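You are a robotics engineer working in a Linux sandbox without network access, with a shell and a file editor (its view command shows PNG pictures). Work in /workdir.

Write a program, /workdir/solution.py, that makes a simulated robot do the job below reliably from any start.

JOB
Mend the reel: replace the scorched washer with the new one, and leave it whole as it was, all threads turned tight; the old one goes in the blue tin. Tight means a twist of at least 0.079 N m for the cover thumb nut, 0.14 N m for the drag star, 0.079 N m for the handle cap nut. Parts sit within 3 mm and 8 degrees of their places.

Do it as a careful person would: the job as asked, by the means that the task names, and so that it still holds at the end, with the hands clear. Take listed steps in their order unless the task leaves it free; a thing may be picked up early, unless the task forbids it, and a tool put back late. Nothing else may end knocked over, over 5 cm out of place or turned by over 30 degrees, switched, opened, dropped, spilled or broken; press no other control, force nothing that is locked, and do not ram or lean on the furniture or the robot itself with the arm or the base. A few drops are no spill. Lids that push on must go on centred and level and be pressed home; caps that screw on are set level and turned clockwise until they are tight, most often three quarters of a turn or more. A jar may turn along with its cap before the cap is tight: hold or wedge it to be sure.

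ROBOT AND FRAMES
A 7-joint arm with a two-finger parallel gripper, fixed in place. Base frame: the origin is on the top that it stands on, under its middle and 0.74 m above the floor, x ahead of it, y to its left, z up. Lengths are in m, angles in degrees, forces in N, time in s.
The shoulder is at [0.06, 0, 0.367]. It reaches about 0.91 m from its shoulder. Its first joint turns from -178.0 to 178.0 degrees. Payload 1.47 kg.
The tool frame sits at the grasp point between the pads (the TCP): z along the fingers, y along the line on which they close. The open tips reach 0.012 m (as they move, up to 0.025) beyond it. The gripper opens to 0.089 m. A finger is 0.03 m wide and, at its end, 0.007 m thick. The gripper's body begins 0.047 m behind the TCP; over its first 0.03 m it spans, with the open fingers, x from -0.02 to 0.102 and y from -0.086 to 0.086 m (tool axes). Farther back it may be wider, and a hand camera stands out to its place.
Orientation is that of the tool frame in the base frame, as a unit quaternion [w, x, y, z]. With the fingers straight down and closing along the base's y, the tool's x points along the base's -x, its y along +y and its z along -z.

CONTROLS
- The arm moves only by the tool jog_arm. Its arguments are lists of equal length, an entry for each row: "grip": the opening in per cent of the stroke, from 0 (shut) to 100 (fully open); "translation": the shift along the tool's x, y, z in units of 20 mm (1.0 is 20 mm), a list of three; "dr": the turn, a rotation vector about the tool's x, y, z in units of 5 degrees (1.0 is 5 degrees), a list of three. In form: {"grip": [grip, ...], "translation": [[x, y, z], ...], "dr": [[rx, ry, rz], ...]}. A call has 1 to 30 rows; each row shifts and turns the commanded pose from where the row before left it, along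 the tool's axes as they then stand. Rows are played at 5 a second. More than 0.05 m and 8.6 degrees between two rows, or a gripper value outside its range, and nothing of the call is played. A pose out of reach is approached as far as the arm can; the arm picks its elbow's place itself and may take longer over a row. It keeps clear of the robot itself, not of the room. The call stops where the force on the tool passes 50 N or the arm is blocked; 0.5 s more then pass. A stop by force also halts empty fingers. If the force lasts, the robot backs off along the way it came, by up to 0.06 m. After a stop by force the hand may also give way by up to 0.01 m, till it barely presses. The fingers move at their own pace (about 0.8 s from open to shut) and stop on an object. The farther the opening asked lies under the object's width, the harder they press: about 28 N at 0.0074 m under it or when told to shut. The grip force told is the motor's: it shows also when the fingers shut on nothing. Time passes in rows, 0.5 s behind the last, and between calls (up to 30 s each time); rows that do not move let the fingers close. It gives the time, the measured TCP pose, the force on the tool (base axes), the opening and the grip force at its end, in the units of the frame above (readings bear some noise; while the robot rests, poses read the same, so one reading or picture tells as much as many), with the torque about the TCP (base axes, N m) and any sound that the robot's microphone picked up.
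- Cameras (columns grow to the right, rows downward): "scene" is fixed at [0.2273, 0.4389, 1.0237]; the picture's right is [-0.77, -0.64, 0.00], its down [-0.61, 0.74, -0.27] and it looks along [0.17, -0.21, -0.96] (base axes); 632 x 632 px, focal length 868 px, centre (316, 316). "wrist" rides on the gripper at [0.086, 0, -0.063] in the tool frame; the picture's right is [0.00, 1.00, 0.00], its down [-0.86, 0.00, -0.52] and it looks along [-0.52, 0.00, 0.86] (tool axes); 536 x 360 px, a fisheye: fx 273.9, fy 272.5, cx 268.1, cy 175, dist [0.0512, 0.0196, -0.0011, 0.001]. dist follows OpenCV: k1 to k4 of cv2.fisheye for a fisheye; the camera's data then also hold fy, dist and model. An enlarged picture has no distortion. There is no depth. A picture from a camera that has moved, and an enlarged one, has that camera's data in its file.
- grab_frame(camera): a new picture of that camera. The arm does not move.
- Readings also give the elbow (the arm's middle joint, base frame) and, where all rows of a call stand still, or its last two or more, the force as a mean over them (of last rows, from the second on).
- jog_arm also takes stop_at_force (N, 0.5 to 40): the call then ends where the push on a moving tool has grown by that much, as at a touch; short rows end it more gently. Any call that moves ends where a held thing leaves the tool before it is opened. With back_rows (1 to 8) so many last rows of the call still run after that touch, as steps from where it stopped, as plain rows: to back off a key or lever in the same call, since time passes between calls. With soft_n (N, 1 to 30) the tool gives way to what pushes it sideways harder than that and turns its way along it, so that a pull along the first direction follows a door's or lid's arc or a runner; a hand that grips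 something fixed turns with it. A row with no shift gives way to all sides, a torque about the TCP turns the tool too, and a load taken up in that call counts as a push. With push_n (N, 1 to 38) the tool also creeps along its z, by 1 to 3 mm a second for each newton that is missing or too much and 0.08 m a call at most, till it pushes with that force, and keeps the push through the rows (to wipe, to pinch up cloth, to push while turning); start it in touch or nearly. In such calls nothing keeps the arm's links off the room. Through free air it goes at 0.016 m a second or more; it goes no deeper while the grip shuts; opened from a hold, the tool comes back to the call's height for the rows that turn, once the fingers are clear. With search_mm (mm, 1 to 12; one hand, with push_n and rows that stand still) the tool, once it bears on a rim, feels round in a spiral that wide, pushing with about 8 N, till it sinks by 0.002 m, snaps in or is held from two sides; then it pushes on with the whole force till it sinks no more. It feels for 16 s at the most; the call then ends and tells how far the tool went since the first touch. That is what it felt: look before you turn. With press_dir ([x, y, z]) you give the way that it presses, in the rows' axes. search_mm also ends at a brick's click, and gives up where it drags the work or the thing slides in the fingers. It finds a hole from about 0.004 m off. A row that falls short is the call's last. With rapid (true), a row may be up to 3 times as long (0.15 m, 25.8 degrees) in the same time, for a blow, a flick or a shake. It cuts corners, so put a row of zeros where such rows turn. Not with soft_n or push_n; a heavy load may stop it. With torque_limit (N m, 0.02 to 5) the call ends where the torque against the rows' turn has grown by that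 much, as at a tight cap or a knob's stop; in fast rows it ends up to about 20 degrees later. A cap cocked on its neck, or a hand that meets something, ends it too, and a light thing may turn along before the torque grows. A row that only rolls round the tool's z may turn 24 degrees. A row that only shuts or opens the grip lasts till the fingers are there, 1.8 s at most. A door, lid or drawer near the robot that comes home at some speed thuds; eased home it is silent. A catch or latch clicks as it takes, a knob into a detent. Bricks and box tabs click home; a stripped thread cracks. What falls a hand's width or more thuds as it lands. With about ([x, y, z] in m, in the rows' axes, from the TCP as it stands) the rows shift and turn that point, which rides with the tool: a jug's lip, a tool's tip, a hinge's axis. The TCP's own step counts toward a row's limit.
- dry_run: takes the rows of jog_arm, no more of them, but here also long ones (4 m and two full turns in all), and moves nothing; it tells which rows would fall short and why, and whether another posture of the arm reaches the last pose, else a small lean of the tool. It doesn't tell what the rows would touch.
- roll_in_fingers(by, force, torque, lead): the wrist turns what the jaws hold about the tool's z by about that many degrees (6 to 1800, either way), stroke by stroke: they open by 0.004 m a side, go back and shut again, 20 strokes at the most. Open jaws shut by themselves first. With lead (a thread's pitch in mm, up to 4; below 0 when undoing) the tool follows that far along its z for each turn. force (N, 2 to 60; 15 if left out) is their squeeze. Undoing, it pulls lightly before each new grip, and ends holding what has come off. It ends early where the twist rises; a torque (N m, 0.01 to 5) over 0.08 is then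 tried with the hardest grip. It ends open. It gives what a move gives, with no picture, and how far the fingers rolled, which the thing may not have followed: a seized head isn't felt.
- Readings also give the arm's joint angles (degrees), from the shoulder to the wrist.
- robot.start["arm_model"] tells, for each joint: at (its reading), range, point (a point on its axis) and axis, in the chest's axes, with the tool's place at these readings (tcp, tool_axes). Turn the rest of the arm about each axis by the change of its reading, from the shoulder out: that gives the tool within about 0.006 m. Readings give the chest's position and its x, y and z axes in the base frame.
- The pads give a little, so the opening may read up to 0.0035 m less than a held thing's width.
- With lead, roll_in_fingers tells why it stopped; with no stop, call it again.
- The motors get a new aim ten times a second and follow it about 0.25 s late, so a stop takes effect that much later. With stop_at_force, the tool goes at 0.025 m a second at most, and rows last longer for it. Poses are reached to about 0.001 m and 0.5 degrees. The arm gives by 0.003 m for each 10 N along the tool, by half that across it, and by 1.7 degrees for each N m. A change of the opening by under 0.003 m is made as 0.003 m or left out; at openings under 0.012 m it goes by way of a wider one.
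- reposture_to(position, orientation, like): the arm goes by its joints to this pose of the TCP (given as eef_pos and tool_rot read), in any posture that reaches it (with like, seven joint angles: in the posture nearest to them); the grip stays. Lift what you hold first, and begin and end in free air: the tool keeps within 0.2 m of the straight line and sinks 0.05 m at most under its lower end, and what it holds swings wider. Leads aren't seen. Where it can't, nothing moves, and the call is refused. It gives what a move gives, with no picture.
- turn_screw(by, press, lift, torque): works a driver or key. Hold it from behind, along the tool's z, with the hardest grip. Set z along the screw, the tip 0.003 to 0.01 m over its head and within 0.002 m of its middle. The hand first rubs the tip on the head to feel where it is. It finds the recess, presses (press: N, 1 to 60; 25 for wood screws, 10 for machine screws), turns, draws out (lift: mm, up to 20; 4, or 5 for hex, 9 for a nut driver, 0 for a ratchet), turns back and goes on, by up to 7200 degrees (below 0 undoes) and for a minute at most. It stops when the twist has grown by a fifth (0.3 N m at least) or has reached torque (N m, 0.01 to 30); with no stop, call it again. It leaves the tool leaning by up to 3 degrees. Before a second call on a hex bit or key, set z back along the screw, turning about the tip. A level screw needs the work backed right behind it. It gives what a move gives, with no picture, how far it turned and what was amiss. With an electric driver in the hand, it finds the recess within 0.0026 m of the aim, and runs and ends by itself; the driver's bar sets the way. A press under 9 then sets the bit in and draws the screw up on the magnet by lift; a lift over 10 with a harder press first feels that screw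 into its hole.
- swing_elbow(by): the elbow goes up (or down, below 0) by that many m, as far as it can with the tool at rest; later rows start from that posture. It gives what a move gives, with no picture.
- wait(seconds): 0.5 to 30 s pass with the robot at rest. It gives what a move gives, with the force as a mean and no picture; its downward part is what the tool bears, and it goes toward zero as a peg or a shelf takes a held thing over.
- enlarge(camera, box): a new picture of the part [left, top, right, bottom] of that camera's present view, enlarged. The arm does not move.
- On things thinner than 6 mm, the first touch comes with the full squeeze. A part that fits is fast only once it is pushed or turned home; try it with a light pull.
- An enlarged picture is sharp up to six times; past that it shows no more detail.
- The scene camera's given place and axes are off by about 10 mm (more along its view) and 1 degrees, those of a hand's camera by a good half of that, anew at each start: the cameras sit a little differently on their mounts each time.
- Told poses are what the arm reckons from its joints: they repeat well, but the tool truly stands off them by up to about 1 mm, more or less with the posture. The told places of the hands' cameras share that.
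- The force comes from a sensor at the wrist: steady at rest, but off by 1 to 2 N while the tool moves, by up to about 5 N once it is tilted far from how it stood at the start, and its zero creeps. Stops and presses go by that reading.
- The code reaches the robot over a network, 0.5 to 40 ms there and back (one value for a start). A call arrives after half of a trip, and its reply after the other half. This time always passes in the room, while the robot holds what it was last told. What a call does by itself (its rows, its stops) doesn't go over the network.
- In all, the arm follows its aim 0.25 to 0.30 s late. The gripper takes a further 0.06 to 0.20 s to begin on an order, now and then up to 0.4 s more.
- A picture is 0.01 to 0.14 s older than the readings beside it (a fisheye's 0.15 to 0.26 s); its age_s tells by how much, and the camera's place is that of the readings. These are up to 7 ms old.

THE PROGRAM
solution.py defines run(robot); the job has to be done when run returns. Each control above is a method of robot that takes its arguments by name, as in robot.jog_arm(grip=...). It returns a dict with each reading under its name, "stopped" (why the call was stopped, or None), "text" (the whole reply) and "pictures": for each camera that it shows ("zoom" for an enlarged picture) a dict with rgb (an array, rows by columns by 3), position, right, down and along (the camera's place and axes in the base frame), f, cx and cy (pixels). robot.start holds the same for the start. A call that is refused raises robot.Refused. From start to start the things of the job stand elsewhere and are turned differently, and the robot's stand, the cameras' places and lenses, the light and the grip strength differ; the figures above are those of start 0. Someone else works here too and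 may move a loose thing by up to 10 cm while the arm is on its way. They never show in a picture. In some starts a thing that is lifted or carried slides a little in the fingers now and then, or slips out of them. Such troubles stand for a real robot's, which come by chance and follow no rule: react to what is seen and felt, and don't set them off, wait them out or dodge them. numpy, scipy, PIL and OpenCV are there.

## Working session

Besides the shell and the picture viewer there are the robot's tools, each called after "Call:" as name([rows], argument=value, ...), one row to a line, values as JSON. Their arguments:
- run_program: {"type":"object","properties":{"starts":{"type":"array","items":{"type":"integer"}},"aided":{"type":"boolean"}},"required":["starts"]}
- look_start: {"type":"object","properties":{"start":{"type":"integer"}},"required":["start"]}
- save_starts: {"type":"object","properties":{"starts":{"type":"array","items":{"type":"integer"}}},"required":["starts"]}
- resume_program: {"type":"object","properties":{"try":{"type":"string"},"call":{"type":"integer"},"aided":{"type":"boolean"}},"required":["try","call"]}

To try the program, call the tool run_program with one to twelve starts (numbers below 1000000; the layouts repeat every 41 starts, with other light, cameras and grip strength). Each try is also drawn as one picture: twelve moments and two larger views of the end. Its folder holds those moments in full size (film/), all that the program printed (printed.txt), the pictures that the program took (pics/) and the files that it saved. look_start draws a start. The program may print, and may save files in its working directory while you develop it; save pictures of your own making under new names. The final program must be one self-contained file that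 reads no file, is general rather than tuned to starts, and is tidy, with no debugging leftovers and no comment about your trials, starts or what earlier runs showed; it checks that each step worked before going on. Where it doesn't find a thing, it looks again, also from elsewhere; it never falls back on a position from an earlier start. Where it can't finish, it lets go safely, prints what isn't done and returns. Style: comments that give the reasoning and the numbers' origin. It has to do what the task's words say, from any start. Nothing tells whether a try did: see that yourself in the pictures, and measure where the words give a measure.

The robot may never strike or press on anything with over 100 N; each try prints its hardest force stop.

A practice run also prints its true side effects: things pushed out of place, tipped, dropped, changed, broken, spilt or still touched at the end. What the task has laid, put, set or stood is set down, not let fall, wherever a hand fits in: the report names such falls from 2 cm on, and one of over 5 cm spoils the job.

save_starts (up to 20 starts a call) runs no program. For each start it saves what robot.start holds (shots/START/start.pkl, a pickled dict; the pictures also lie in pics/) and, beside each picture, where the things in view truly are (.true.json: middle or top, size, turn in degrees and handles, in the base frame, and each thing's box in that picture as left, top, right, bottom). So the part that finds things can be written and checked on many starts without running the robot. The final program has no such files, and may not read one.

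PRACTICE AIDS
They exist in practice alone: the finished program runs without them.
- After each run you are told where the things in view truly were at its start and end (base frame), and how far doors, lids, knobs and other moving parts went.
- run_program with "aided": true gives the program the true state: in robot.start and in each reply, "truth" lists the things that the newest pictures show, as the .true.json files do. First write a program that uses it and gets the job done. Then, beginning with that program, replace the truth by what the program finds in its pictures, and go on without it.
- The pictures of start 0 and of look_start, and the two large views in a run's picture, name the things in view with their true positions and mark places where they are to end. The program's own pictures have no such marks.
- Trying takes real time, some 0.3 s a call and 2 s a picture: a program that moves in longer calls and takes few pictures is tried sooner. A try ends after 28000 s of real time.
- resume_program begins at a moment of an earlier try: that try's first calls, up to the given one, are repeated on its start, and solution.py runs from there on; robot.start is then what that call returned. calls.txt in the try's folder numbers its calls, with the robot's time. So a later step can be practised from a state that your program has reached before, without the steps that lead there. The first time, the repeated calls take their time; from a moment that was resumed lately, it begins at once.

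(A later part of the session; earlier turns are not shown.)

```bash
cd /workdir && cat dev/parts/20_see* 
```

```text
# ----------------------------------------------------------------------------------------------
# Seeing: known shapes are matched to the edges in a picture
# ----------------------------------------------------------------------------------------------

class View:
    """A picture and its camera. mount is the camera's error: shift and turn in its own axes."""

    def __init__(self, picture, mount=np.zeros(6)):
        self.picture = picture
        self.told = np.array([picture["right"], picture["down"], picture["along"]], float)
        self.focal = np.array([picture["f"], picture.get("fy", picture["f"])], float)
        self.centre = np.array([picture["cx"], picture["cy"]], float) - 0.5
        self.bend = picture["dist"] if picture.get("model") == "fisheye" else None
        rgb = np.asarray(picture["rgb"], np.float32)
        self.size = np.array(rgb.shape[1::-1])
        # The logarithm makes an edge count the same in light and shade; the 25 keeps grain down.
        self.image = cv2.GaussianBlur(np.log(rgb + 25), (0, 0), 0.8)
        self.open = np.ones(rgb.shape[:2], np.uint8)
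        self.remount(mount)

    def remount(self, mount):
        self.eye = np.array(self.picture["position"], float) + self.told.T @ mount[:3]
        self.axes = Rotation.from_rotvec(mount[3:]).as_matrix().T @ self.told

    def pixels(self, points):
        local = (points - self.eye) @ self.axes.T
        side, depth = local[..., :2], local[..., 2:]
        if self.bend is None:
            flat = side / np.maximum(depth, 1e-6)
        else:
            off = np.maximum(np.linalg.norm(side, axis=-1, keepdims=True), 1e-9)
            angle = np.arctan2(off, depth)
            flat = side / off * angle * np.polyval([*self.bend[::-1], 1], angle ** 2)
        return flat * self.focal + self.centre

    def shows(self, points, margin=3):
        pixels = self.pixels(points)
        column, row = np.moveaxis(np.clip(pixels, 0, self.size - 1).astype(int), -1, 0)
        return ((pixels > margin) & (pixels < self.size - 1 - margin)).all(-1) & (self.open[row, column] > 0)

    def ignore(self, blocks):
        """Leaves out what these known things cover, and 2 mm more, lest they be taken for something else."""
        for corners in blocks:
            if ((corners - self.eye) @ self.axes[2]).min() > 0.01:
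                hull = cv2.convexHull(np.clip(self.pixels(corners), -3000, 3000).astype(np.int32))
                cv2.fillConvexPoly(self.open, hull, 0)
                cv2.polylines(self.open, [hull], True, 0, 1 + int(0.004 / self.grain(corners[0])))

    def grain(self, point):
        """The size of a pixel at that place."""
        return np.linalg.norm(point - self.eye) / self.focal[0]

    def sample(self, points, blur=0.0):
        image = cv2.GaussianBlur(self.image, (0, 0), blur) if blur > 0.5 else self.image
        pixels = np.clip(self.pixels(points), -9, 9999).astype(np.float32)
        return cv2.remap(image, pixels[..., 0], pixels[..., 1], cv2.INTER_LINEAR,
                         borderMode=cv2.BORDER_REPLICATE)


def disc(radius, x=0.0, y=0.0):
    angle = np.linspace(0, 2 * np.pi, 96, endpoint=False)
    return np.c_[x + radius * np.cos(angle), y + radius * np.sin(angle)]


class Shape:
    """Edges to look for, and convex blocks that may hide them; given in mm.

    A line on a curved surface has a normal, and is an edge only where the sight grazes it."""

    def __init__(self):
        self.points, self.tangents, self.normals = (np.zeros((0, 3)) for _ in range(3))
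        self.blocks = []

    def add(self, points, tangents, normals):
        self.points, self.tangents = np.r_[self.points, points], np.r_[self.tangents, tangents]
        self.normals = np.r_[self.normals, normals]
        return self

    def edge(self, outline, z, count=48, closed=True):
        line = np.array([*outline, outline[0]] if closed else outline, float) / 1000
        way = np.r_[0, np.cumsum(np.linalg.norm(np.diff(line, axis=0), axis=1))]
        marks = (np.arange(count) + 0.5) * way[-1] / count
        here, ahead = (np.c_[np.interp(m, way, line[:, 0]), np.interp(m, way, line[:, 1]),
                             np.full(count, z / 1000)] for m in (marks, marks + 1e-6))
        return self.add(here, unit(ahead - here), 0 * here)

    def block(self, outline, low, high):
        corners = np.array(outline, float)[::4 if len(outline) > 50 else 1] / 1000
        self.blocks.append(np.r_[np.c_[corners, np.full(len(corners), low / 1000)],
                                 np.c_[corners, np.full(len(corners), high / 1000)]])
        return self

    def turned(self, profile, spacing, x=0.0, smooth=False):
        """A convex turned body, from the radius and height of each corner of its profile."""
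        out = np.c_[disc(1)[::3], np.zeros(32)]
        corners = [(out * radius + [x, 0, z]) / 1000 for radius, z in profile]
        for radius, z in profile[-1:] if smooth else profile:
            self.edge(disc(radius, x), z, int(2 * np.pi * radius / spacing))
        for low, high in zip(corners, corners[1:]):
            count, along = int(1000 * np.linalg.norm(high[0] - low[0]) / spacing), unit(high - low)
            for share in (np.arange(count) + 0.5) / max(count, 1):
                self.add(low + share * (high - low), along, np.cross(along, np.cross(out, [0, 0, 1])))
        self.blocks.append(np.concatenate(corners))
        return self

    def __add__(self, other):
        both = Shape().add(self.points, self.tangents, self.normals).add(other.points, other.tangents, other.normals)
        both.blocks = self.blocks + other.blocks
        return both

    def at(self, pose):
        """The shape put at pose: x, y, z in m, then yaw and perhaps pitch and roll in degrees."""
        rot = attitude(pose)
        put = Shape().add(self.points @ rot.T + pose[:3], self.tangents @ rot.T, self.normals @ rot.T)
        put.blocks = [corners @ rot.T + pose[:3] for corners in self.blocks]
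        return put

    def seen(self, view, others=()):
        return view.shows(self.points) & self.faces(view.eye, others)

    def faces(self, eye, others=()):
        """Which edge points have no block between them and the eye."""
        sight = eye - self.points
        # A turned body has a line every 11 degrees, so one is always within 0.1 of grazing.
        free = np.abs((self.normals * unit(sight)).sum(1)) < 0.1
        for corners in [*self.blocks, *others]:
            faces = planes(corners.tobytes())
            # Blocks count as 0.2 mm smaller all round, so that they don't hide their own edges.
            outside = self.points @ faces[:, :3].T + faces[:, 3] + 0.0002
            nearing = sight @ faces[:, :3].T
            crossing = -outside / np.where(np.abs(nearing) < 1e-12, 1e-12, nearing)
            enters = np.where(nearing < 0, crossing, 0).max(1)
            leaves = np.where(nearing >= 0, crossing, 1).min(1)
            free &= enters >= leaves
        return free


@lru_cache(maxsize=1000)
def planes(corners):
    """The faces of a block, as outward normal and offset. Its corners come as bytes, to be cached."""
    return np.unique(ConvexHull(np.frombuffer(corners).reshape(-1, 3)).equations.round(7), axis=0)


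def depth_in(corners, points):
    faces = planes(corners.tobytes())
    return -(points @ faces[:, :3].T + faces[:, 3]).max(1)


def attitude(pose):
    return Rotation.from_euler("ZYX", np.r_[pose[3:], 0, 0][:3], degrees=True).as_matrix()


def tilt_of(pose):
    return np.degrees(np.arccos(np.clip(attitude(pose)[2, 2], -1, 1)))


def unit(vectors):
    return vectors / np.linalg.norm(vectors, axis=-1, keepdims=True)


def edge_directions(view, middle, z, half, cell):
    """The picture laid flat at height z, as edge strength (0 to 1) times exp(2i * direction)."""
    steps = np.arange(-half, half + 1) * cell
    ground = np.stack([*np.meshgrid(middle[0] + steps, middle[1] + steps), np.full((len(steps),) * 2, z)], -1)
    flat = view.sample(ground, blur=0.5 * cell / view.grain(np.r_[middle[:2], z]))
    flat = cv2.GaussianBlur(flat, (0, 0), 0.7)
    dx, dy = cv2.Sobel(flat, cv2.CV_32F, 1, 0) / 8, cv2.Sobel(flat, cv2.CV_32F, 0, 1) / 8
    xx, yy, xy = (dx * dx).sum(2), (dy * dy).sum(2), (dx * dy).sum(2)
    # A step of about 8 % in brightness counts as half an edge; wood grain stays well below that.
    return (xx - yy + 2j * xy) / (xx + yy + 0.04 ** 2) * view.shows(ground)


def search(view, shape, pose, reach, cell, turns=(0,), others=(), keep=1):
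    """Tries the shape all over the square of that reach round pose, at each of the turns.

    Returns the best places as (score, pose); 1 would be a strong edge along every line. The
    picture is laid flat at each of the shape's heights, so perspective doesn't blur the match."""
    shifts = int(np.ceil(reach / cell))
    half = shifts + int(np.linalg.norm(shape.points[:, :2], axis=1).max() / cell) + 2
    size = next_fast_len(2 * half + 1)
    heights = np.unique(shape.points[:, 2].round(4))
    spectra = [fft2(edge_directions(view, pose, pose[2] + z, half, cell), (size, size)) for z in heights]
    window = np.arange(half - shifts, half + shifts + 1)
    best = np.full((len(window),) * 2, -1.0)
    best_turn = np.zeros_like(best)
    for turn in turns:
        put = shape.at(pose + [0, 0, 0, turn])
        seen = put.seen(view, others) | ~view.shows(put.points)
        cells = np.round((put.points[:, :2] - pose[:2]) / cell).astype(int) % size
        normals = -(put.tangents[:, 0] + 1j * put.tangents[:, 1]) ** 2
        total = np.zeros((size, size), np.complex64)
        for z, spectrum in zip(heights, spectra):
            chosen = seen & (shape.points[:, 2].round(4) == z)
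            stencil = np.zeros((size, size), np.complex64)
            np.add.at(stencil, (cells[chosen, 1], cells[chosen, 0]), normals[chosen])
            total += spectrum * np.conj(fft2(stencil))
        score = ifft2(total).real[np.ix_(window, window)] / max(seen.sum(), 1)
        best_turn[score > best] = turn
        best = np.maximum(best, score)
    found, apart = [], max(3, (half - shifts) // 2)
    for _ in range(keep):
        row, column = np.unravel_index(np.argmax(best), best.shape)
        shift = [(column - shifts) * cell, (row - shifts) * cell, 0, best_turn[row, column]]
        found.append((float(best[row, column]), pose + shift))
        best[max(0, row - apart):row + apart + 1, max(0, column - apart):column + apart + 1] = -1
    return found


def search_lies(view, shape, poses, middle, reach, cell):
    """Like search, for a shape that may lie any way: tries each of the poses, which are near middle.

    Returns each one's best score, and the place on middle's level where it has that. The shape is
    cast onto that level along the lines of sight, which holds for some 50 mm round."""
    def cast(points):
        return (view.eye + (points - view.eye) * (middle[2] - view.eye[2]) / (points[:, 2:] - view.eye[2]) - middle)[:, :2]

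    puts = [shape.at(pose) for pose in poses]
    shifts, size = int(np.ceil(reach / cell)), int(max(np.abs(cast(put.points)).max() for put in puts) / cell) + 1
    edges = edge_directions(view, middle, middle[2], shifts + size, cell)
    edges, scores, places = np.dstack([edges.real, edges.imag]).astype(np.float32), [], []
    for pose, put in zip(poses, puts):
        seen = shape.faces((view.eye - pose[:3]) @ attitude(pose))
        here = cast(put.points[seen])
        x, y = unit(cast(put.points[seen] + 1e-4 * put.tangents[seen]) - here).T
        column, row = np.round(here / cell).astype(int).T + size
        stencil = np.zeros((2 * size + 1, 2 * size + 1, 2), np.float32)
        np.add.at(stencil, (row, column), np.c_[y * y - x * x, -2 * x * y])
        _, score, _, place = cv2.minMaxLoc(cv2.matchTemplate(edges, stencil, cv2.TM_CCORR) / seen.sum())
        scores.append(score)
        places.append(middle + np.r_[(np.array(place) - shifts) * cell, 0])
    return np.array(scores), np.array(places)


def meeting(eyes, points):
    """Where the lines of sight through these points come nearest to each other."""
    across = [np.eye(3) - np.outer(way, way) for way in unit(points - eyes)]
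    return np.linalg.solve(sum(across), sum(plane @ eye for plane, eye in zip(across, eyes)))


def trace(view, put, width, others=()):
    """Looks across each visible edge point, width to either side, for the sharpest step.

    Returns the points' numbers, the way across, where the step lies, and how clear it is (0 to 1)."""
    index = np.flatnonzero(put.seen(view, others))
    points = put.points[index]
    across = unit(np.cross(points - view.eye, put.tangents[index]))
    if not len(index):
        return index, across, points, np.zeros(0)
    spacing = 0.5 * view.grain(points.mean(0))
    count = int(np.ceil(width / spacing)) + 2
    offsets = np.arange(-count, count + 1) * spacing
    colours = view.sample(points[:, None] + offsets[None, :, None] * across[:, None])
    slope = np.linalg.norm(colours[:, 2:] - colours[:, :-2], axis=2)
    peaks = (slope[:, 1:-1] >= slope[:, :-2]) & (slope[:, 1:-1] >= slope[:, 2:])
    # Of several steps, a near one is preferred unless the far one is much stronger.
    rank = peaks * np.sqrt(slope[:, 1:-1]) * np.exp(-0.7 * (offsets[2:-2] / width) ** 2)
    rows, top = np.arange(len(index)), np.argmax(rank, 1) + 1
    before, peak, after = (slope[rows, top + k] for k in (-1, 0, 1))
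    fine = np.clip(0.5 * (before - after) / np.minimum(before - 2 * peak + after, -1e-9), -1, 1)
    found = points + (offsets[top + 1] + fine * spacing)[:, None] * across
    return index, across, found, peaks.any(1) * peak ** 2 / (peak ** 2 + 0.03 ** 2)


def refine(views, shape, pose, free=(0, 1, 3), width=0.001, others=()):
    """Pulls the shape onto the edges. Returns its pose and the share of its lines that fit."""
    pose, free = np.array(pose, float), list(free)
    finest = max(0.00025, 1.2 * views[0].grain(shape.at(pose).points.mean(0)))
    for span in (width, width, 0.6 * width, finest, finest):
        span, put = max(span, finest), shape.at(pose)
        traces = [trace(view, put, span, others) for view in views]
        index, across, found, clear = (np.concatenate(part) for part in zip(*traces))
        if len(index) < 8:
            return pose, 0.0
        miss = ((found - put.points[index]) * across).sum(1)
        lever = put.points[index] - pose[:3]
        axes = np.c_[[0, 0, 1], about_z(pose[3])[:, 1], attitude(pose)[:, 0]]
        effect = np.c_[across, np.radians(np.cross(lever, across) @ axes)][:, free]
        change = np.zeros(len(free))
        for _ in range(6):
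            weight = clear / (1 + ((miss - effect @ change) / (0.35 * span)) ** 2) ** 2
            # The small extra term leaves alone what the edges don't tell, such as a round part's turn.
            change = np.linalg.solve(effect.T * weight @ effect + 1e-8 * np.eye(len(free)), effect.T * weight @ miss)
        pose[free] += change
    return pose, float(np.mean(clear * (np.abs(miss - effect @ change) < 0.7 * finest)))
```

```bash
cd /workdir && cat dev/parts/30_shapes* 
```

```text
# ----------------------------------------------------------------------------------------------
# The things, in mm, each from the middle of its foot
# ----------------------------------------------------------------------------------------------

def box(x0, x1, half):
    return [(x0, -half), (x1, -half), (x1, half), (x0, half)]


def nut_shape():
    """Thumb nuts and cap nut alike: a knurled drum under a flat, smooth top."""
    return (Shape().edge(disc(6.05), 12.8).edge(disc(8.35), 10.5, 24)
            .block(disc(8.2), 1, 10.5).block(disc(6.05), 10.5, 12.8))


def star_shape(heights=(9.3,)):
    arm = np.array([(9.5, -4.7), (25.8, -3.3), (27.3, -2.3), (27.9, 0), (27.3, 2.3), (25.8, 3.3), (9.5, 4.7)])
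    star = Shape().edge(disc(4.9), 10, 24)
    for turn in range(0, 360, 60):
        outline = arm @ about_z(turn)[:2, :2].T
        star.block(outline, 3, 9.3)
        for z in heights:
            star.edge(outline, z, 24, closed=False)
    return star


def handle_shape():
    """From its square hole: the counterweight lies at x = -27, the knob at x = 58."""
    handle = Shape().edge(disc(7, -27), 22.1, 32).edge(disc(8.5, -27), 20.3, 32).edge(box(-3.05, 3.05, 3.05), 6, 16)
    for side in (-1, 1):
        handle.edge([(-18, 8 * side), (44, 7.4 * side)], 6, 40, closed=False)
    return handle.block(disc(8.5, -27), 6, 21).block(disc(11.5, 58), 10, 42).block(box(-30, 62, 7.4), 0, 6)


def cover_shape():
    cover = Shape().edge(disc(53.85), 20, 144).edge(disc(10.1), 37.1, 24).edge(disc(11.4), 35.3, 24)
    return cover.block(disc(53.85), 0, 20).block(disc(11.3), 22, 36)


def cover_holes():
    return Shape().edge(disc(8, 27), 22, 32).edge(disc(3.45, -22, -36), 22, 20).edge(disc(3.45, -22, 36), 22, 20)


def tin_shape():
    corner = disc(8)[:25] + [42, 32]
    rim = np.concatenate([corner, (corner * [-1, 1])[::-1], -corner, (corner * [1, -1])[::-1]])
    return Shape().edge(rim, 22, 120)


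def crank_shape():
    """The handle as it is seen from any side."""
    crank = Shape().turned([(8.5, 6), (8.5, 20.3), (7, 21.8)], 1.2, -27, smooth=True)
    crank.turned([(7.5, 11), (11.6, 21), (11.6, 29), (8.3, 41.6)], 1.2, 58, smooth=True).block(box(-35, 66, 7.7), 0, 6)
    for side, z in product((-1, 1), (0.3, 5.7)):
        crank.edge([(-31, 8 * side), (62, 7.2 * side)], z, 50, closed=False)
    return crank


NUT, STAR, HANDLE, COVER, TIN = nut_shape(), star_shape(), handle_shape(), cover_shape(), tin_shape()
SLEEVE = Shape().edge(disc(5.08), 24, 32).edge(disc(6.16), 24, 32).edge(disc(7.05), 23.1, 32).block(disc(7), 0, 23)
WASHER = Shape().edge(disc(17.95), 5.6, 72).edge(disc(17.95), 0.4, 72).edge(disc(4.95), 6, 16).block(disc(17.95), 0, 5.6)
OPEN_FRAME = Shape().edge(disc(49.15), 84.2, 96).edge(disc(53.6), 84, 96).edge(disc(20, 27), 93.5).block(disc(21, 27), 84, 93.5)
TIP = Shape().edge(disc(1.52), 0, 24).edge(disc(2.5), -1.4, 16)     # of the shaft or a stud, from its top

# A place where the jaws can take a part: its middle, the width there, and the hand's yaws in the part's axes.
Grip = namedtuple("Grip", "middle span yaws")


class Body:
    """A part in the round, for when it has fallen.

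    rests: the tilts at which it lies on a flat top; leans: those to try for when it is propped up.
    rights: the tilt from which it falls back upright. ends: 2 if either end may be up.
    period: after how many degrees about its own axis it looks the same, 0 if it is round."""

    def __init__(self, shape, grips, rests, leans, rights, ends=1, period=0):
        self.shape, self.grips, self.rests, self.rights, self.ends = shape, grips, rests, rights, ends
        self.corners, self.period = np.concatenate(shape.blocks), period
        self.middle = (self.corners.min(0) + self.corners.max(0)) / 2
        self.radius = np.linalg.norm(self.corners - self.middle, axis=1).max()
        turns = []
        for tilt in (*rests, *leans):
            if period == 360:
                turns += [(way, tilt, 0) for way in range(0, 360, 5)]
            else:
                ways = range(0, 360, 45 if period else 15) if tilt % 180 else (0,)
                turns += [(way, tilt, spin) for way in ways for spin in range(0, period or 1, 6)]
        # Each lie is a pose from a spot on the ground under the part's middle.
        self.lies = np.array([[*-turn.apply(self.middle)[:2], -turn.apply(self.corners)[:, 2].min(),
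                               *turn.as_euler("ZYX", degrees=True)]
                              for turn in Rotation.from_euler("ZXZ", turns, degrees=True)])


ALL_ROUND = range(0, 360, 15)
# A nut also rests on the cone under its top, at 129 degrees; the handle on its knob and weight, at 82.
NUT_BODY = Body(Shape().turned([(7.2, 0), (8.1, 0.8), (8.2, 3.6), (8.35, 10.3), (6.05, 12.8)], 1).edge(disc(3.6), 0, 32),
                [Grip((0, 0, 6.5), 15.6, ALL_ROUND)], (0, 90, 129, 180), (45, 108), rights=35)
SLEEVE_BODY = Body(Shape().turned([(6.16, 0), (7.05, 0.9), (7.05, 23.1), (6.16, 24)], 1).edge(disc(5.08), 0, 32)
                   .edge(disc(5.08), 24, 32), [Grip((0, 0, 12), 13.5, ALL_ROUND)], (0, 90), (35, 62), rights=6, ends=2)
WASHER_BODY = Body(Shape().turned([(17.95, 0.4), (17.95, 5.6)], 1.5).edge(disc(4.95), 0, 20).edge(disc(4.95), 6, 20),
                   [Grip((0, 0, 3), 35.8, ALL_ROUND)], (0,), (20, 40, 62, 88), rights=50, ends=2)
STAR_BODY = Body(star_shape((3.3, 9.3)).turned([(9.3, 0), (9.9, 0.8)], 1.5).block(disc(9.6), 0.8, 9.7).edge(disc(4.7), 0, 24),
                 [Grip((0, 0, 6.4), 55.8, range(30, 360, 60))], (0, 180), (24, 156, 75, 105), rights=77, period=60)
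HANDLE_BODY = Body(crank_shape(), [Grip((12, 0, 3), 15, (0, 180)), Grip((58, 0, 25), 23, ALL_ROUND)],
                   (0, 82, -82), (), rights=8, period=360)
COVER_BODY = Body(Shape().turned([(53.85, 0), (53.85, 20), (52, 21.8)], 3).turned([(11.3, 22), (11.4, 35.3), (10.1, 37.1)], 2),
                  [Grip((0, 0, 31), 22, ALL_ROUND)], (0,), (12, 27, 43), rights=20)


def mm(x, y, z, turn=0.0):
    return np.array([x / 1000, y / 1000, z / 1000, turn])


def within(frame, pose):
    """A pose given in a frame, in the axes that the frame itself is given in."""
    return np.r_[frame[:3] + about_z(frame[3]) @ pose[:3], frame[3] + pose[3]]


def relative(frame, pose):
    return np.r_[about_z(-frame[3]) @ (pose[:3] - frame[:3]), wrap(pose[3] - frame[3])]


def whole_reel_outline():
    """The few large features by which the whole reel is told from afar."""
    reel = Shape().edge(disc(53.85), 104, 64).edge(disc(8), 158, 12).edge(disc(8, 27), 158, 12).edge(disc(11, 85), 178, 16)
    for side in (-1, 1):
        reel.edge(disc(7, -22, 36 * side), 118, 12).edge([(36, 7.8 * side), (72, 7.4 * side)], 144, 14, closed=False)
    return reel


# The reel's frame: under the middle of its cover, at z = 0, with x towards the handle's knob.
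# The board's frame is the same, as it was before the reel was touched.
BOARD = 0.018                                 # height of the board's top
BOARD_X, BOARD_Y = (-0.38, 0.38), (-0.19, 0.11)
PEG = 0.030                                   # height at which the new washer lies on its peg
TIN_FLOOR = 0.004
SHAFT, STUDS = mm(27, 0, 153), (mm(-22, -36, 115.1), mm(-22, 36, 115.1))     # their tips
PITCH = 0.001        # of all three threads
THREAD = 0.006       # how far a nut rises till it is off

BARE_REEL = (Shape().block(disc(55), 18, 86).block(box(-28, 28, 5) + np.array([0, 55]), 18, 70).block(disc(21, 27), 86, 94)
             .block(disc(4.5, 27), 94, 153).block(disc(3, -22, -36), 86, 116).block(disc(3, -22, 36), 86, 116))
CLEATS = sum((Shape().block(box(55, 66, 23), 18, 35).at(mm(0, 0, 0, turn)) for turn in range(0, 360, 90)), Shape())
PLANK = Shape().block(list(product(BOARD_X, BOARD_Y)) * np.array(1000), 0, 1000 * BOARD)
# The leaflet leans back behind the board, 265 mm up over 193 mm; it is taken in steps, from its foot.
LEAFLET = Shape()
for back in range(0, 193, 8):
    LEAFLET.block(box(-400, 400, 4) + np.array([0, back + 4]), 0, 1.37 * (back + 8))


def on_board(spots, margin):
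    x, y = spots[..., 0], spots[..., 1]
    return np.minimum(np.minimum(x - BOARD_X[0], BOARD_X[1] - x), np.minimum(y - BOARD_Y[0], BOARD_Y[1] - y)) > margin


class Thing:
    """shape: what is seen of it from above. bulk: a shape whose blocks enclose it.

    period: after how many degrees it looks the same, 0 if it is round.
    pose: where it was last seen, unless it is on the reel or in the hand."""

    def __init__(self, name, shape, bulk, period=0):
        self.name, self.shape, self.bulk, self.period = name, shape, bulk, period
        self.pose = None


class Part(Thing):
    """seat: its foot on the reel. post: the tip that it goes on over. span: its width in the grip.
    wide: the opening at which the fingers pass round it. tips: how far over its foot they take it.
    tight: the twist to turn it to, if it has a thread."""

    def __init__(self, name, shape, body, seat, post, span, wide, tips, period=0, tight=0.0):
        super().__init__(name, shape, body.shape, period)
        self.body, self.seat, self.post, self.tight = body, seat, post, tight
        self.span, self.wide, self.tips = span / 1000, wide / 1000, tips / 1000
        self.rise = 0.0          # how far over its seat it sits, while it is on its post
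        self.astray = False      # set until it is known to stand upright on the board again

    @property
    def on_post(self):
        return self.seat + [0, 0, self.rise, 0]


# ----------------------------------------------------------------------------------------------
# Keeping clear
# ----------------------------------------------------------------------------------------------

def skin(blocks):
    """Points all over the blocks' faces."""
    points = list(blocks)
    for corners in blocks:
        spacing = max(0.0035, np.ptp(corners, axis=0).max() / 14)
        lines = [np.linspace(low, high, int((high - low) / spacing) + 2) for low, high in zip(corners.min(0), corners.max(0))]
        grid = np.stack(np.meshgrid(*lines), -1).reshape(-1, 3)
        depth = depth_in(corners, grid)
        points.append(grid[(depth > -1e-6) & (depth < spacing / 2)])
    return np.concatenate(points)


@lru_cache(maxsize=100)
def hand_blocks(narrow, wide):
    """The hand, fingers down, from its TCP: first what the fingers sweep between two openings."""
    hand, inner, outer, tip = Shape(), 500 * narrow, 500 * wide, -1000 * tip_reach(narrow)
    for thick, low, high in ((8, tip, tip + 7), (13, tip + 7, 15), (30, 15, 47)):
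        for side in (-1, 1):
            hand.block([(x, side * y) for x in (-15, 15) for y in (inner, outer + thick)], low, high)
    # The body with the camera, the wrist, and the last joint but one, 76 mm off to any side.
    return (hand.block(box(-20, 102, 86), 47, 77).block(box(-50, 105, 86), 77, 110)
            .block(disc(50), 110, 205).block(disc(120), 205, 290).blocks)


@lru_cache(maxsize=100)
def hand_skin(narrow, wide):
    return skin(hand_blocks(narrow, wide))


class Terrain:
    """The heights of the blocks, each widened by margin, on a 1 mm grid round the robot."""

    SIZE = 2600

    def __init__(self, blocks, margin):
        self.tops = np.zeros((self.SIZE, self.SIZE), np.float32)
        for corners in sorted(blocks, key=lambda corners: corners[:, 2].max()):
            outline = 1000 * (corners[:, None, :2] + disc(margin)[::8]).reshape(-1, 2) + self.SIZE // 2
            cv2.fillConvexPoly(self.tops, cv2.convexHull(outline.round().astype(np.int32)), float(corners[:, 2].max()))

    def lowest(self, spots, cloud):
        """For each spot, the lowest TCP height at which these points, given from the TCP, are clear."""
        at, off = ((1000 * points[:, :2]).round().astype(np.int32) @ np.int32([1, self.SIZE]) for points in (spots, cloud))
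        cells = (at + self.SIZE // 2 * (1 + self.SIZE))[:, None] + off
        return (self.tops.take(cells, mode="clip") - cloud[:, 2].astype(np.float32)).max(1)
```

```bash
cd /workdir && cat dev/parts/40_job* dev/parts/50_find*
```

```text
# ----------------------------------------------------------------------------------------------
# The job
# ----------------------------------------------------------------------------------------------

SURVEY = 0.38        # TCP height for looking round, well over the leaflet (0.265)
PITCHES = (-62, 52)  # beyond these the wrist or the camera would be lower than the finger tips
LOOSE = 0.062        # no loose thing reaches higher; the tallest is the handle, 42 mm on the board


class Trouble(Exception):
    """A step did not work."""


class Job:
    def __init__(self, robot):
        self.robot, self.arm = robot, Arm(robot)
        self.lens = robot.start["pictures"]["wrist"]
        pos, rot = self.arm.measured()
        self.lens_at = rot.T @ (np.array(self.lens["position"]) - pos)
        self.lens_axes = View(self.lens).told @ rot
        self.mount = np.zeros(6)
        self.reel = self.board = None
        self.held = self.hold = None     # the part in the fingers, and its pose from the TCP
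        self.blocked = []                # blocks on places that turned out not to be free
        self.searches = -1               # each search for a lost part looks from other sides than the last
        self.leaflet = 0.13              # how far to the reel's left the leaflet's foot is, at least

        # The twists are 1.7 times those asked for, as the wrist's reading wavers by 0.03 N m.
        self.cap = Part("handle cap nut", NUT, NUT_BODY, mm(27, 0, 144), SHAFT, 15.6, 22, 3, tight=0.135)
        self.handle = Part("handle", HANDLE, HANDLE_BODY, mm(27, 0, 138), SHAFT, 15, 23, 1, period=360)
        self.star = Part("drag star", STAR, STAR_BODY, mm(27, 0, 124), SHAFT, 50, 64, 3, period=60, tight=0.24)
        self.sleeve = Part("sleeve", SLEEVE, SLEEVE_BODY, mm(27, 0, 100), SHAFT, 13.5, 22, 11)
        self.nuts = [Part("cover thumb nut", NUT, NUT_BODY, stud - mm(0, 0, 9.1), stud, 15.6, 24, 2.5, tight=0.135)
                     for stud in STUDS]
        self.cover = Part("cover", COVER + cover_holes(), COVER_BODY, mm(0, 0, 84), SHAFT, 22, 30, 25, period=360)
        self.old = Part("scorched washer", WASHER, WASHER_BODY, mm(27, 0, 94), SHAFT, 35.8, 42, 1)
        self.new = Part("new washer", WASHER, WASHER_BODY, mm(27, 0, 94), SHAFT, 35.8, 44, 1)
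        self.tin = Thing("tin", TIN, Shape().block(box(-51, 51, 41), 0, 22), period=180)
        self.peg = Thing("peg", Shape(), Shape().block(disc(12), 0, 12).block(disc(5), 12, 30))
        self.stack = [self.cover, *self.nuts, self.sleeve, self.star, self.handle, self.cap]
        self.mounted = [self.old, *self.stack]
        self.things = [self.tin, self.peg, self.new, self.old, *self.stack]

    @property
    def facing(self):
        """The hand's usual yaw: the camera away from the knob, the fingers across the handle."""
        return self.reel[3] + 180

    # -- getting about -------------------------------------------------------------------------

    def must(self, stopped):
        """Makes sure that a move was played to its end and that what was held still is."""
        part = self.held
        if part and ("left the tool" in (stopped or "") or self.arm.width < (0.003 if part.astray else part.span - 0.005)):
            part.pose = within(np.r_[self.arm.measured()[0], self.arm.yaw], self.hold)
            part.astray, self.held = True, None
            if part in self.mounted:
                self.mounted.remove(part)
            dropped(self, part)
            raise Trouble(f"the {part.name} slipped out of the fingers")
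        if stopped:
            raise Trouble(f"the arm was stopped: {stopped}")

    def feel(self, goals, **options):
        """A move that may end at a touch or a twist; True if it did."""
        stopped = self.arm.follow(goals, **options)
        touched = bool(stopped) and "asked" in stopped
        self.must(None if touched else stopped)
        return touched

    def feel_to(self, z, force, step=0.001):
        return self.feel([(np.r_[self.arm.pos[:2], z], self.arm.yaw, self.arm.opening)], step=step, stop_at_force=force)

    def obstacles(self, without=None):
        """Blocks round what is known to stand on the board."""
        shapes = [CLEATS.at(self.board), BARE_REEL.at(self.reel)]
        shapes += [Shape().block(disc(28), 0, 10).at(within(self.reel, part.on_post)) if part is self.star
                   else part.bulk.at(within(self.reel, part.on_post)) for part in self.mounted if part is not self.held]
        shapes += [thing.bulk.at(thing.pose) for thing in self.things if thing.pose is not None and thing is not without]
        return [corners for shape in shapes for corners in shape.blocks]

    def terrain(self, margin, without=None, more=()):
        leaflet = LEAFLET.at(within(self.board, np.array([0, self.leaflet, 0, 0])))
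        return Terrain([*self.obstacles(without), *PLANK.at(self.board).blocks, *leaflet.blocks, *more], margin)

    def clear_height(self, spots, turns, opening):
        """The TCP height at which the hand and its load are clear at all these spots.

        turns are the hand's yaw, pitch and roll there, opening is what the fingers go to on the way."""
        blocks = hand_blocks(*sorted([self.arm.width, self.arm.width if self.held else opening]))
        cloud = skin(blocks + (self.held.bulk.at(self.hold).blocks if self.held else []))
        terrain, heights = self.terrain(0.012), []
        for spot, turn in zip(spots, turns):
            turned = cloud @ attitude(np.r_[spot, turn]).T
            heights += [terrain.lowest(spot[None], turned)[0], LOOSE - turned[:, 2].min()]
        # A part may slide down in the fingers by about 5 mm.
        return max(heights) + (0.007 if self.held else 0.004)

    def tilt_to(self, tilt):
        """Tilts the hand where it is, having risen as far as that needs."""
        arm = self.arm
        turns = np.linspace([arm.yaw, *arm.tilt], [arm.yaw, *tilt], 12)
        above = np.r_[arm.pos[:2], max(arm.pos[2], self.clear_height([arm.pos] * 12, turns, arm.opening))]
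        self.must(arm.move(above, step=0.015))
        arm.tilt = tuple(tilt)
        self.must(arm.move(above))

    def travel(self, pos, yaw, opening=None):
        """Up, across and down; no higher than needed, so that a part that slips doesn't fall far."""
        arm, pos = self.arm, np.array(pos[:3])
        opening = arm.opening if opening is None else opening
        needed = self.clear_height(np.linspace(arm.pos, pos, 60), np.linspace(arm.yaw, yaw, 60), opening)
        goals = []
        # The arm lags by a quarter of a second: two more rows at each corner keep it from being cut.
        if arm.pos[2] < needed - 0.001:
            goals += [(np.r_[arm.pos[:2], max(needed, pos[2]) if self.held else needed], arm.yaw, arm.opening)] * 3
        if pos[2] < needed - 0.001:
            goals += [(np.r_[pos[:2], needed], yaw, opening)] * 3
        self.must(arm.follow(goals + [(pos, yaw, opening)], step=0.03))

    # -- looking ---------------------------------------------------------------------------------

    def settle(self):
        """The wrist camera's pictures are a quarter of a second old, so the arm has to be at rest."""
        time.sleep(0.5)

    def frame(self):
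        self.settle()
        return View(self.arm.call("grab_frame", camera="wrist")["pictures"]["wrist"], self.mount)

    def zoom(self, point, radius):
        """An enlarged wrist picture of what lies within radius of the point."""
        self.settle()
        pos, rot = self.arm.measured()
        right, down, along = self.lens_axes @ rot.T
        whole = View({**self.lens, "position": pos + rot @ self.lens_at, "right": right, "down": down,
                      "along": along}, self.mount)
        # Enlarging by more than six shows nothing new: 45 px to either side of 536.
        half = int(np.clip(radius / whole.grain(point[:3]), 45, whole.size[1] // 2 - 1))
        x, y = np.clip(whole.pixels(point[:3]), half, whole.size - half).astype(int).tolist()
        reply = self.arm.call("enlarge", camera="wrist", box=[x - half, y - half, x + half, y + half])
        return View(reply["pictures"]["zoom"], self.mount)

    def look(self, point, radius, height, slant=None, turn=0):
        """Takes the camera to that height over the point, or higher if the hand needs the room.

        It looks at that slant from the plumb line, or as nearly plumb as its field allows."""
        yaw = self.facing + turn
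        rot = fingers_down(yaw)
        for height in np.arange(height, 0.45, 0.01):
            # The picture ends about 5 degrees beyond the plumb line.
            angle = slant or max(np.degrees(np.arctan(radius / height)) - 3, 7)
            eye = point[:3] + [0, 0, height] + rot[:, 0] * height * np.tan(np.radians(angle))
            pos = eye - rot @ (self.lens_at + self.lens_axes.T @ self.mount[:3])
            pos[:2] = PIVOT + (pos[:2] - PIVOT) * np.clip(radius_of(pos), NEAR, FAR - 0.04) / radius_of(pos)
            if pos[2] >= self.clear_height(pos[None], [yaw], self.arm.width):
                break
        self.travel(pos, yaw)
        return self.zoom(point, radius)

    # -- finding the reel ------------------------------------------------------------------------

    @staticmethod
    def reel_guesses(view):
        """Dark discs as large as the cover, each with its best fit of the whole reel, best first."""
        rim, outline, guesses = Shape().edge(disc(53.85), 104, 96), whole_reel_outline(), []
        # The camera may be 12 mm nearer or farther than told, which changes the sizes seen.
        for z in (-0.012, 0, 0.012):
            for _, pose in search(view, rim, np.r_[PIVOT, z, 0], 0.7, 0.003, keep=6):
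                inner, middle, outer = (np.exp(view.sample(Shape().edge(disc(r), 104).at(pose).points[None])).mean(2) - 25
                                        for r in (35, 45, 70))
                if np.median([inner, middle]) < 0.75 * np.percentile(outer, 70):
                    guesses += search(view, outline, pose, 0.006, 0.002, range(0, 360, 8))
        return sorted(guesses, key=lambda guess: -guess[0])

    def hover(self, xy):
        """Brings the camera high over a spot, on the side away from the robot."""
        yaw = np.degrees(np.arctan2(xy[1], xy[0] - PIVOT[0]))
        distance = np.clip(radius_of(xy), 0.3, 0.55)
        pos = np.r_[PIVOT, SURVEY] + about_z(yaw)[:, 0] * distance
        self.must(self.arm.reposture(pos, yaw))

    def find_reel(self):
        """Tries the likeliest places from above, then all round, till a close fit bears one out."""
        pictures = self.robot.start["pictures"].values()
        guesses = sorted((g for picture in pictures for g in self.reel_guesses(View(picture))), key=lambda g: -g[0])
        spots = []
        for score, pose in guesses:
            if score > 0.4 and all(np.linalg.norm(pose[:2] - spot) > 0.15 for spot in spots):
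                spots.append(pose[:2])
        spots += [PIVOT + 0.5 * about_z(yaw)[:2, 0] for yaw in (-90, -45, 0, 45, 90)]
        for spot in spots:
            self.hover(spot)
            for score, pose in self.reel_guesses(self.frame())[:1]:
                note(f"guess {score:.2f} {pose}")
                yaw = self.arm.yaw - 180 + wrap(pose[3] + 180 - self.arm.yaw)
                if score > 0.45 and self.calibrate(np.r_[pose[:2], 0, yaw]):
                    return
        raise Trouble("the reel was not found")

    def calibrate(self, guess):
        """Finds the reel and the wrist camera's mounting error together, from several sides."""
        self.reel, self.board, self.mount = guess, guess, np.zeros(6)
        shape, views, poses = self.reel_shape(), [], []
        for turn, slant in ((0, 18), (0, 38), (-45, 22), (80, 34), (140, 18)):
            view = self.look(within(guess, mm(10, 0, 110)), 0.088, 0.21, slant, turn)
            # Each view by itself first: it sees the reel displaced by the camera's own error.
            around = poses[0] if poses else guess
            tries = [(around + [0, 0, z, 0], range(-12, 13, 3)) for z in np.arange(-0.02, 0.021, 0.005)] \
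                if not poses else [(around, (-2, 0, 2))]
            _, pose = max((search(view, shape, p, 0.04, 0.001, turns)[0] for p, turns in tries), key=lambda r: r[0])
            pose, fit = refine([view], shape, pose, (0, 1, 2, 3), 0.002)
            note(f"calib view {_:.2f} {fit:.2f} {relative(guess, pose) * [1e3, 1e3, 1e3, 1]}")
            if fit < 0.3:
                return False
            views.append(view)
            poses.append(pose)

        def misses(unknown, seen):
            put, out = shape.at(np.r_[unknown[6:8], 0, unknown[8]]), []
            for view, (index, across, pixels, clear) in zip(views, seen):
                view.remount(unknown[:6])
                out.append(((view.pixels(put.points[index]) - pixels) * across).sum(1) * clear)
            return np.concatenate(out)

        unknown = np.r_[self.mount, poses[0][:2], poses[0][3]]
        for width in (0.0006, 0.0005, 0.0004):
            seen = []
            for view, pose in zip(views, poses):
                index, across, found, clear = trace(view, shape.at(pose), width)
                pixels = view.pixels(found)
                seen.append((index, unit(view.pixels(found + across * 1e-4) - pixels), pixels, clear))
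            for loss in ("linear", "soft_l1"):
                unknown = least_squares(misses, unknown, args=(seen,), loss=loss, f_scale=0.5,
                                        x_scale=[0.001] * 8 + [0.1]).x
            error = np.median(np.abs(misses(unknown, seen)))
            poses = [np.r_[unknown[6:8], 0, unknown[8]]] * len(views)
        note(f"mount {unknown[:3] * 1e3} {np.degrees(unknown[3:6])} reel {poses[0]} error {error:.2f}")
        if error > 0.8:
            return False
        self.mount, self.reel, self.board = unknown[:6], poses[0], poses[0]
        return True
    def reel_shape(self, without=None):
        """What can be seen of the reel as it now is. The star's turn and what lies deep are left out."""
        shape = Shape() if self.cover in self.mounted else Shape() + OPEN_FRAME
        for part in self.mounted:
            if part is self.star and part is not without:
                shape.block(disc(28, 27), 126, 134 + 1000 * part.rise)
            elif part is not self.sleeve and part is not without:
                shape += part.shape.at(part.on_post)
        for post in (SHAFT, *STUDS):
            shape += TIP.at(post)
        return shape.block(disc(4, 27), 94, 138).block(disc(2.5, 27), 138, 151)

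    def see_reel(self):
        """The reel sits loose in its cleats: it shifts by a few mm and turns while it is worked on."""
        shape = self.reel_shape()
        for turn in (0, 60, -45):
            view = self.look(within(self.reel, mm(5, 0, 110)), 0.07, 0.19, turn=turn)
            _, pose = search(view, shape, self.reel, 0.008, 0.0005, np.arange(-21, 21.1, 1.5))[0]
            pose, fit = refine([view], shape, pose)
            note(f"reel {_:.2f} {fit:.2f} {relative(self.reel, pose) * [1e3, 1e3, 1e3, 1]}")
            if fit > 0.35:
                self.reel = pose
                return True
        return False

    # -- finding the parts -----------------------------------------------------------------------

    @staticmethod
    def extent(shape, pose):
        """The middle of a shape's edges, and how far they reach from there."""
        points = shape.at(pose).points
        middle = (points.min(0) + points.max(0)) / 2
        return middle, np.linalg.norm(points - middle, axis=1).max()

    @staticmethod
    def turns(period, step):
        """The turns at which to try a shape whose own is known to 12 degrees; a star's never is."""
        return (0,) if not period else np.arange(-30, 30, step) if period == 60 else np.arange(-12, 12.1, step)

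    def pinpoint(self, shape, pose, period=0, reach=0.003, others=()):
        """A close look from straight above, where an error in height hardly counts."""
        middle, radius = self.extent(shape, pose)
        radius += reach + 0.003
        view = self.look(middle, radius, max(0.125, 3 * radius))
        _, found = search(view, shape, pose, reach, max(0.00015, radius / 150), self.turns(period, 1.5), others)[0]
        found, fit = refine([view], shape, found, (0, 1, 3) if period else (0, 1), 0.0006, others)
        note(f"  pinpoint {_:.2f} {fit:.2f} {relative(pose, found) * [1e3, 1e3, 1e3, 1]}")
        return found, fit, view

    def on_reel(self, part):
        """Where a part sits on its post, or None: its height from the side, the rest from above."""
        if not self.see_reel():
            return None
        seat, length = within(self.reel, part.seat), part.post[2] - part.seat[2]
        others = self.reel_shape(part).at(self.reel).blocks
        middle, radius = self.extent(part.shape, seat)
        side = self.look(middle + [0, 0, length / 2], radius + 0.3 * length + 0.005, max(0.14, 2.5 * radius), 35)
        score, pose = max((search(side, part.shape, seat + [0, 0, rise, 0], 0.001, max(0.00025, radius / 80),
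                                  self.turns(part.period, 3), others)[0] for rise in np.arange(0, length, 0.002)),
                          key=lambda found: found[0])
        pose, fit, above = self.pinpoint(part.shape, pose, part.period, others=others)
        pose, both = refine([above, side], part.shape, pose, (0, 1, 2, 3) if part.period else (0, 1, 2), 0.0008, others)
        note(f"  on reel {score:.2f} {both:.2f} {relative(seat, pose) * [1e3, 1e3, 1e3, 1]}")
        if min(fit, both) < 0.4 or np.linalg.norm(pose[:2] - seat[:2]) > 0.003:
            return None
        part.rise = max(0.0, pose[2] - seat[2])
        return pose

    def ground(self, pose):
        """The height of what a thing stands on there: the board, or else the table."""
        return BOARD if on_board(relative(self.board, pose), -0.003) else 0.0

    def seek(self, thing, around, reach, heights):
        """Searches from several sides for a thing that stands at one of the heights."""
        _, radius = self.extent(thing.shape, around)
        turns = np.arange(0, thing.period or 1, 4)
        for turn, slant in ((0, 25), (75, 22), (-60, 22), (0, 42)):
            view = self.look(np.r_[around[:2], BOARD], reach + radius, 0.3, slant, turn)
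            view.ignore(self.obstacles(thing))
            found = [guess for z in heights for guess in search(view, thing.shape, np.r_[around[:2], z, around[3]], reach,
                                                                max(0.0006, radius / 40), turns, keep=3)
                     if z in (PEG, self.ground(guess[1]))]
            for score, pose in sorted(found, key=lambda guess: -guess[0])[:3]:
                note(f"seek {thing.name} {score:.2f} {relative(self.board, pose)}")
                if score > 0.35 and radius_of(pose) < FAR + 0.03:
                    pose, fit, _ = self.pinpoint(thing.shape, pose, thing.period, 0.006)
                    if fit > 0.45:
                        return pose
        raise Trouble(f"the {thing.name} was not found")

    def locate(self, thing):
        """Looks where a thing was left, then round about: it may have been moved by 0.1 m."""
        if thing is self.tin or not thing.astray:
            pose, fit, _ = self.pinpoint(thing.shape, thing.pose, thing.period, 0.006)
            if fit > 0.45:
                thing.pose = pose
                return
        if thing is self.tin:
            thing.pose = self.seek(thing, thing.pose, 0.13, (BOARD, 0))
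        else:
            self.recover(thing)

    def survey_board(self):
        """The new washer and the tin stand between the reel and the robot."""
        if self.tin.pose is None:
            self.tin.pose = self.seek(self.tin, within(self.board, mm(220, -90, 0)), 0.17, (BOARD, 0))
        self.new.pose = self.seek(self.new, within(self.board, mm(170, -80, 0)), 0.13, (PEG, BOARD))
        self.peg.pose = self.new.pose * [1, 1, 0, 1] + [0, 0, BOARD, 0]
```

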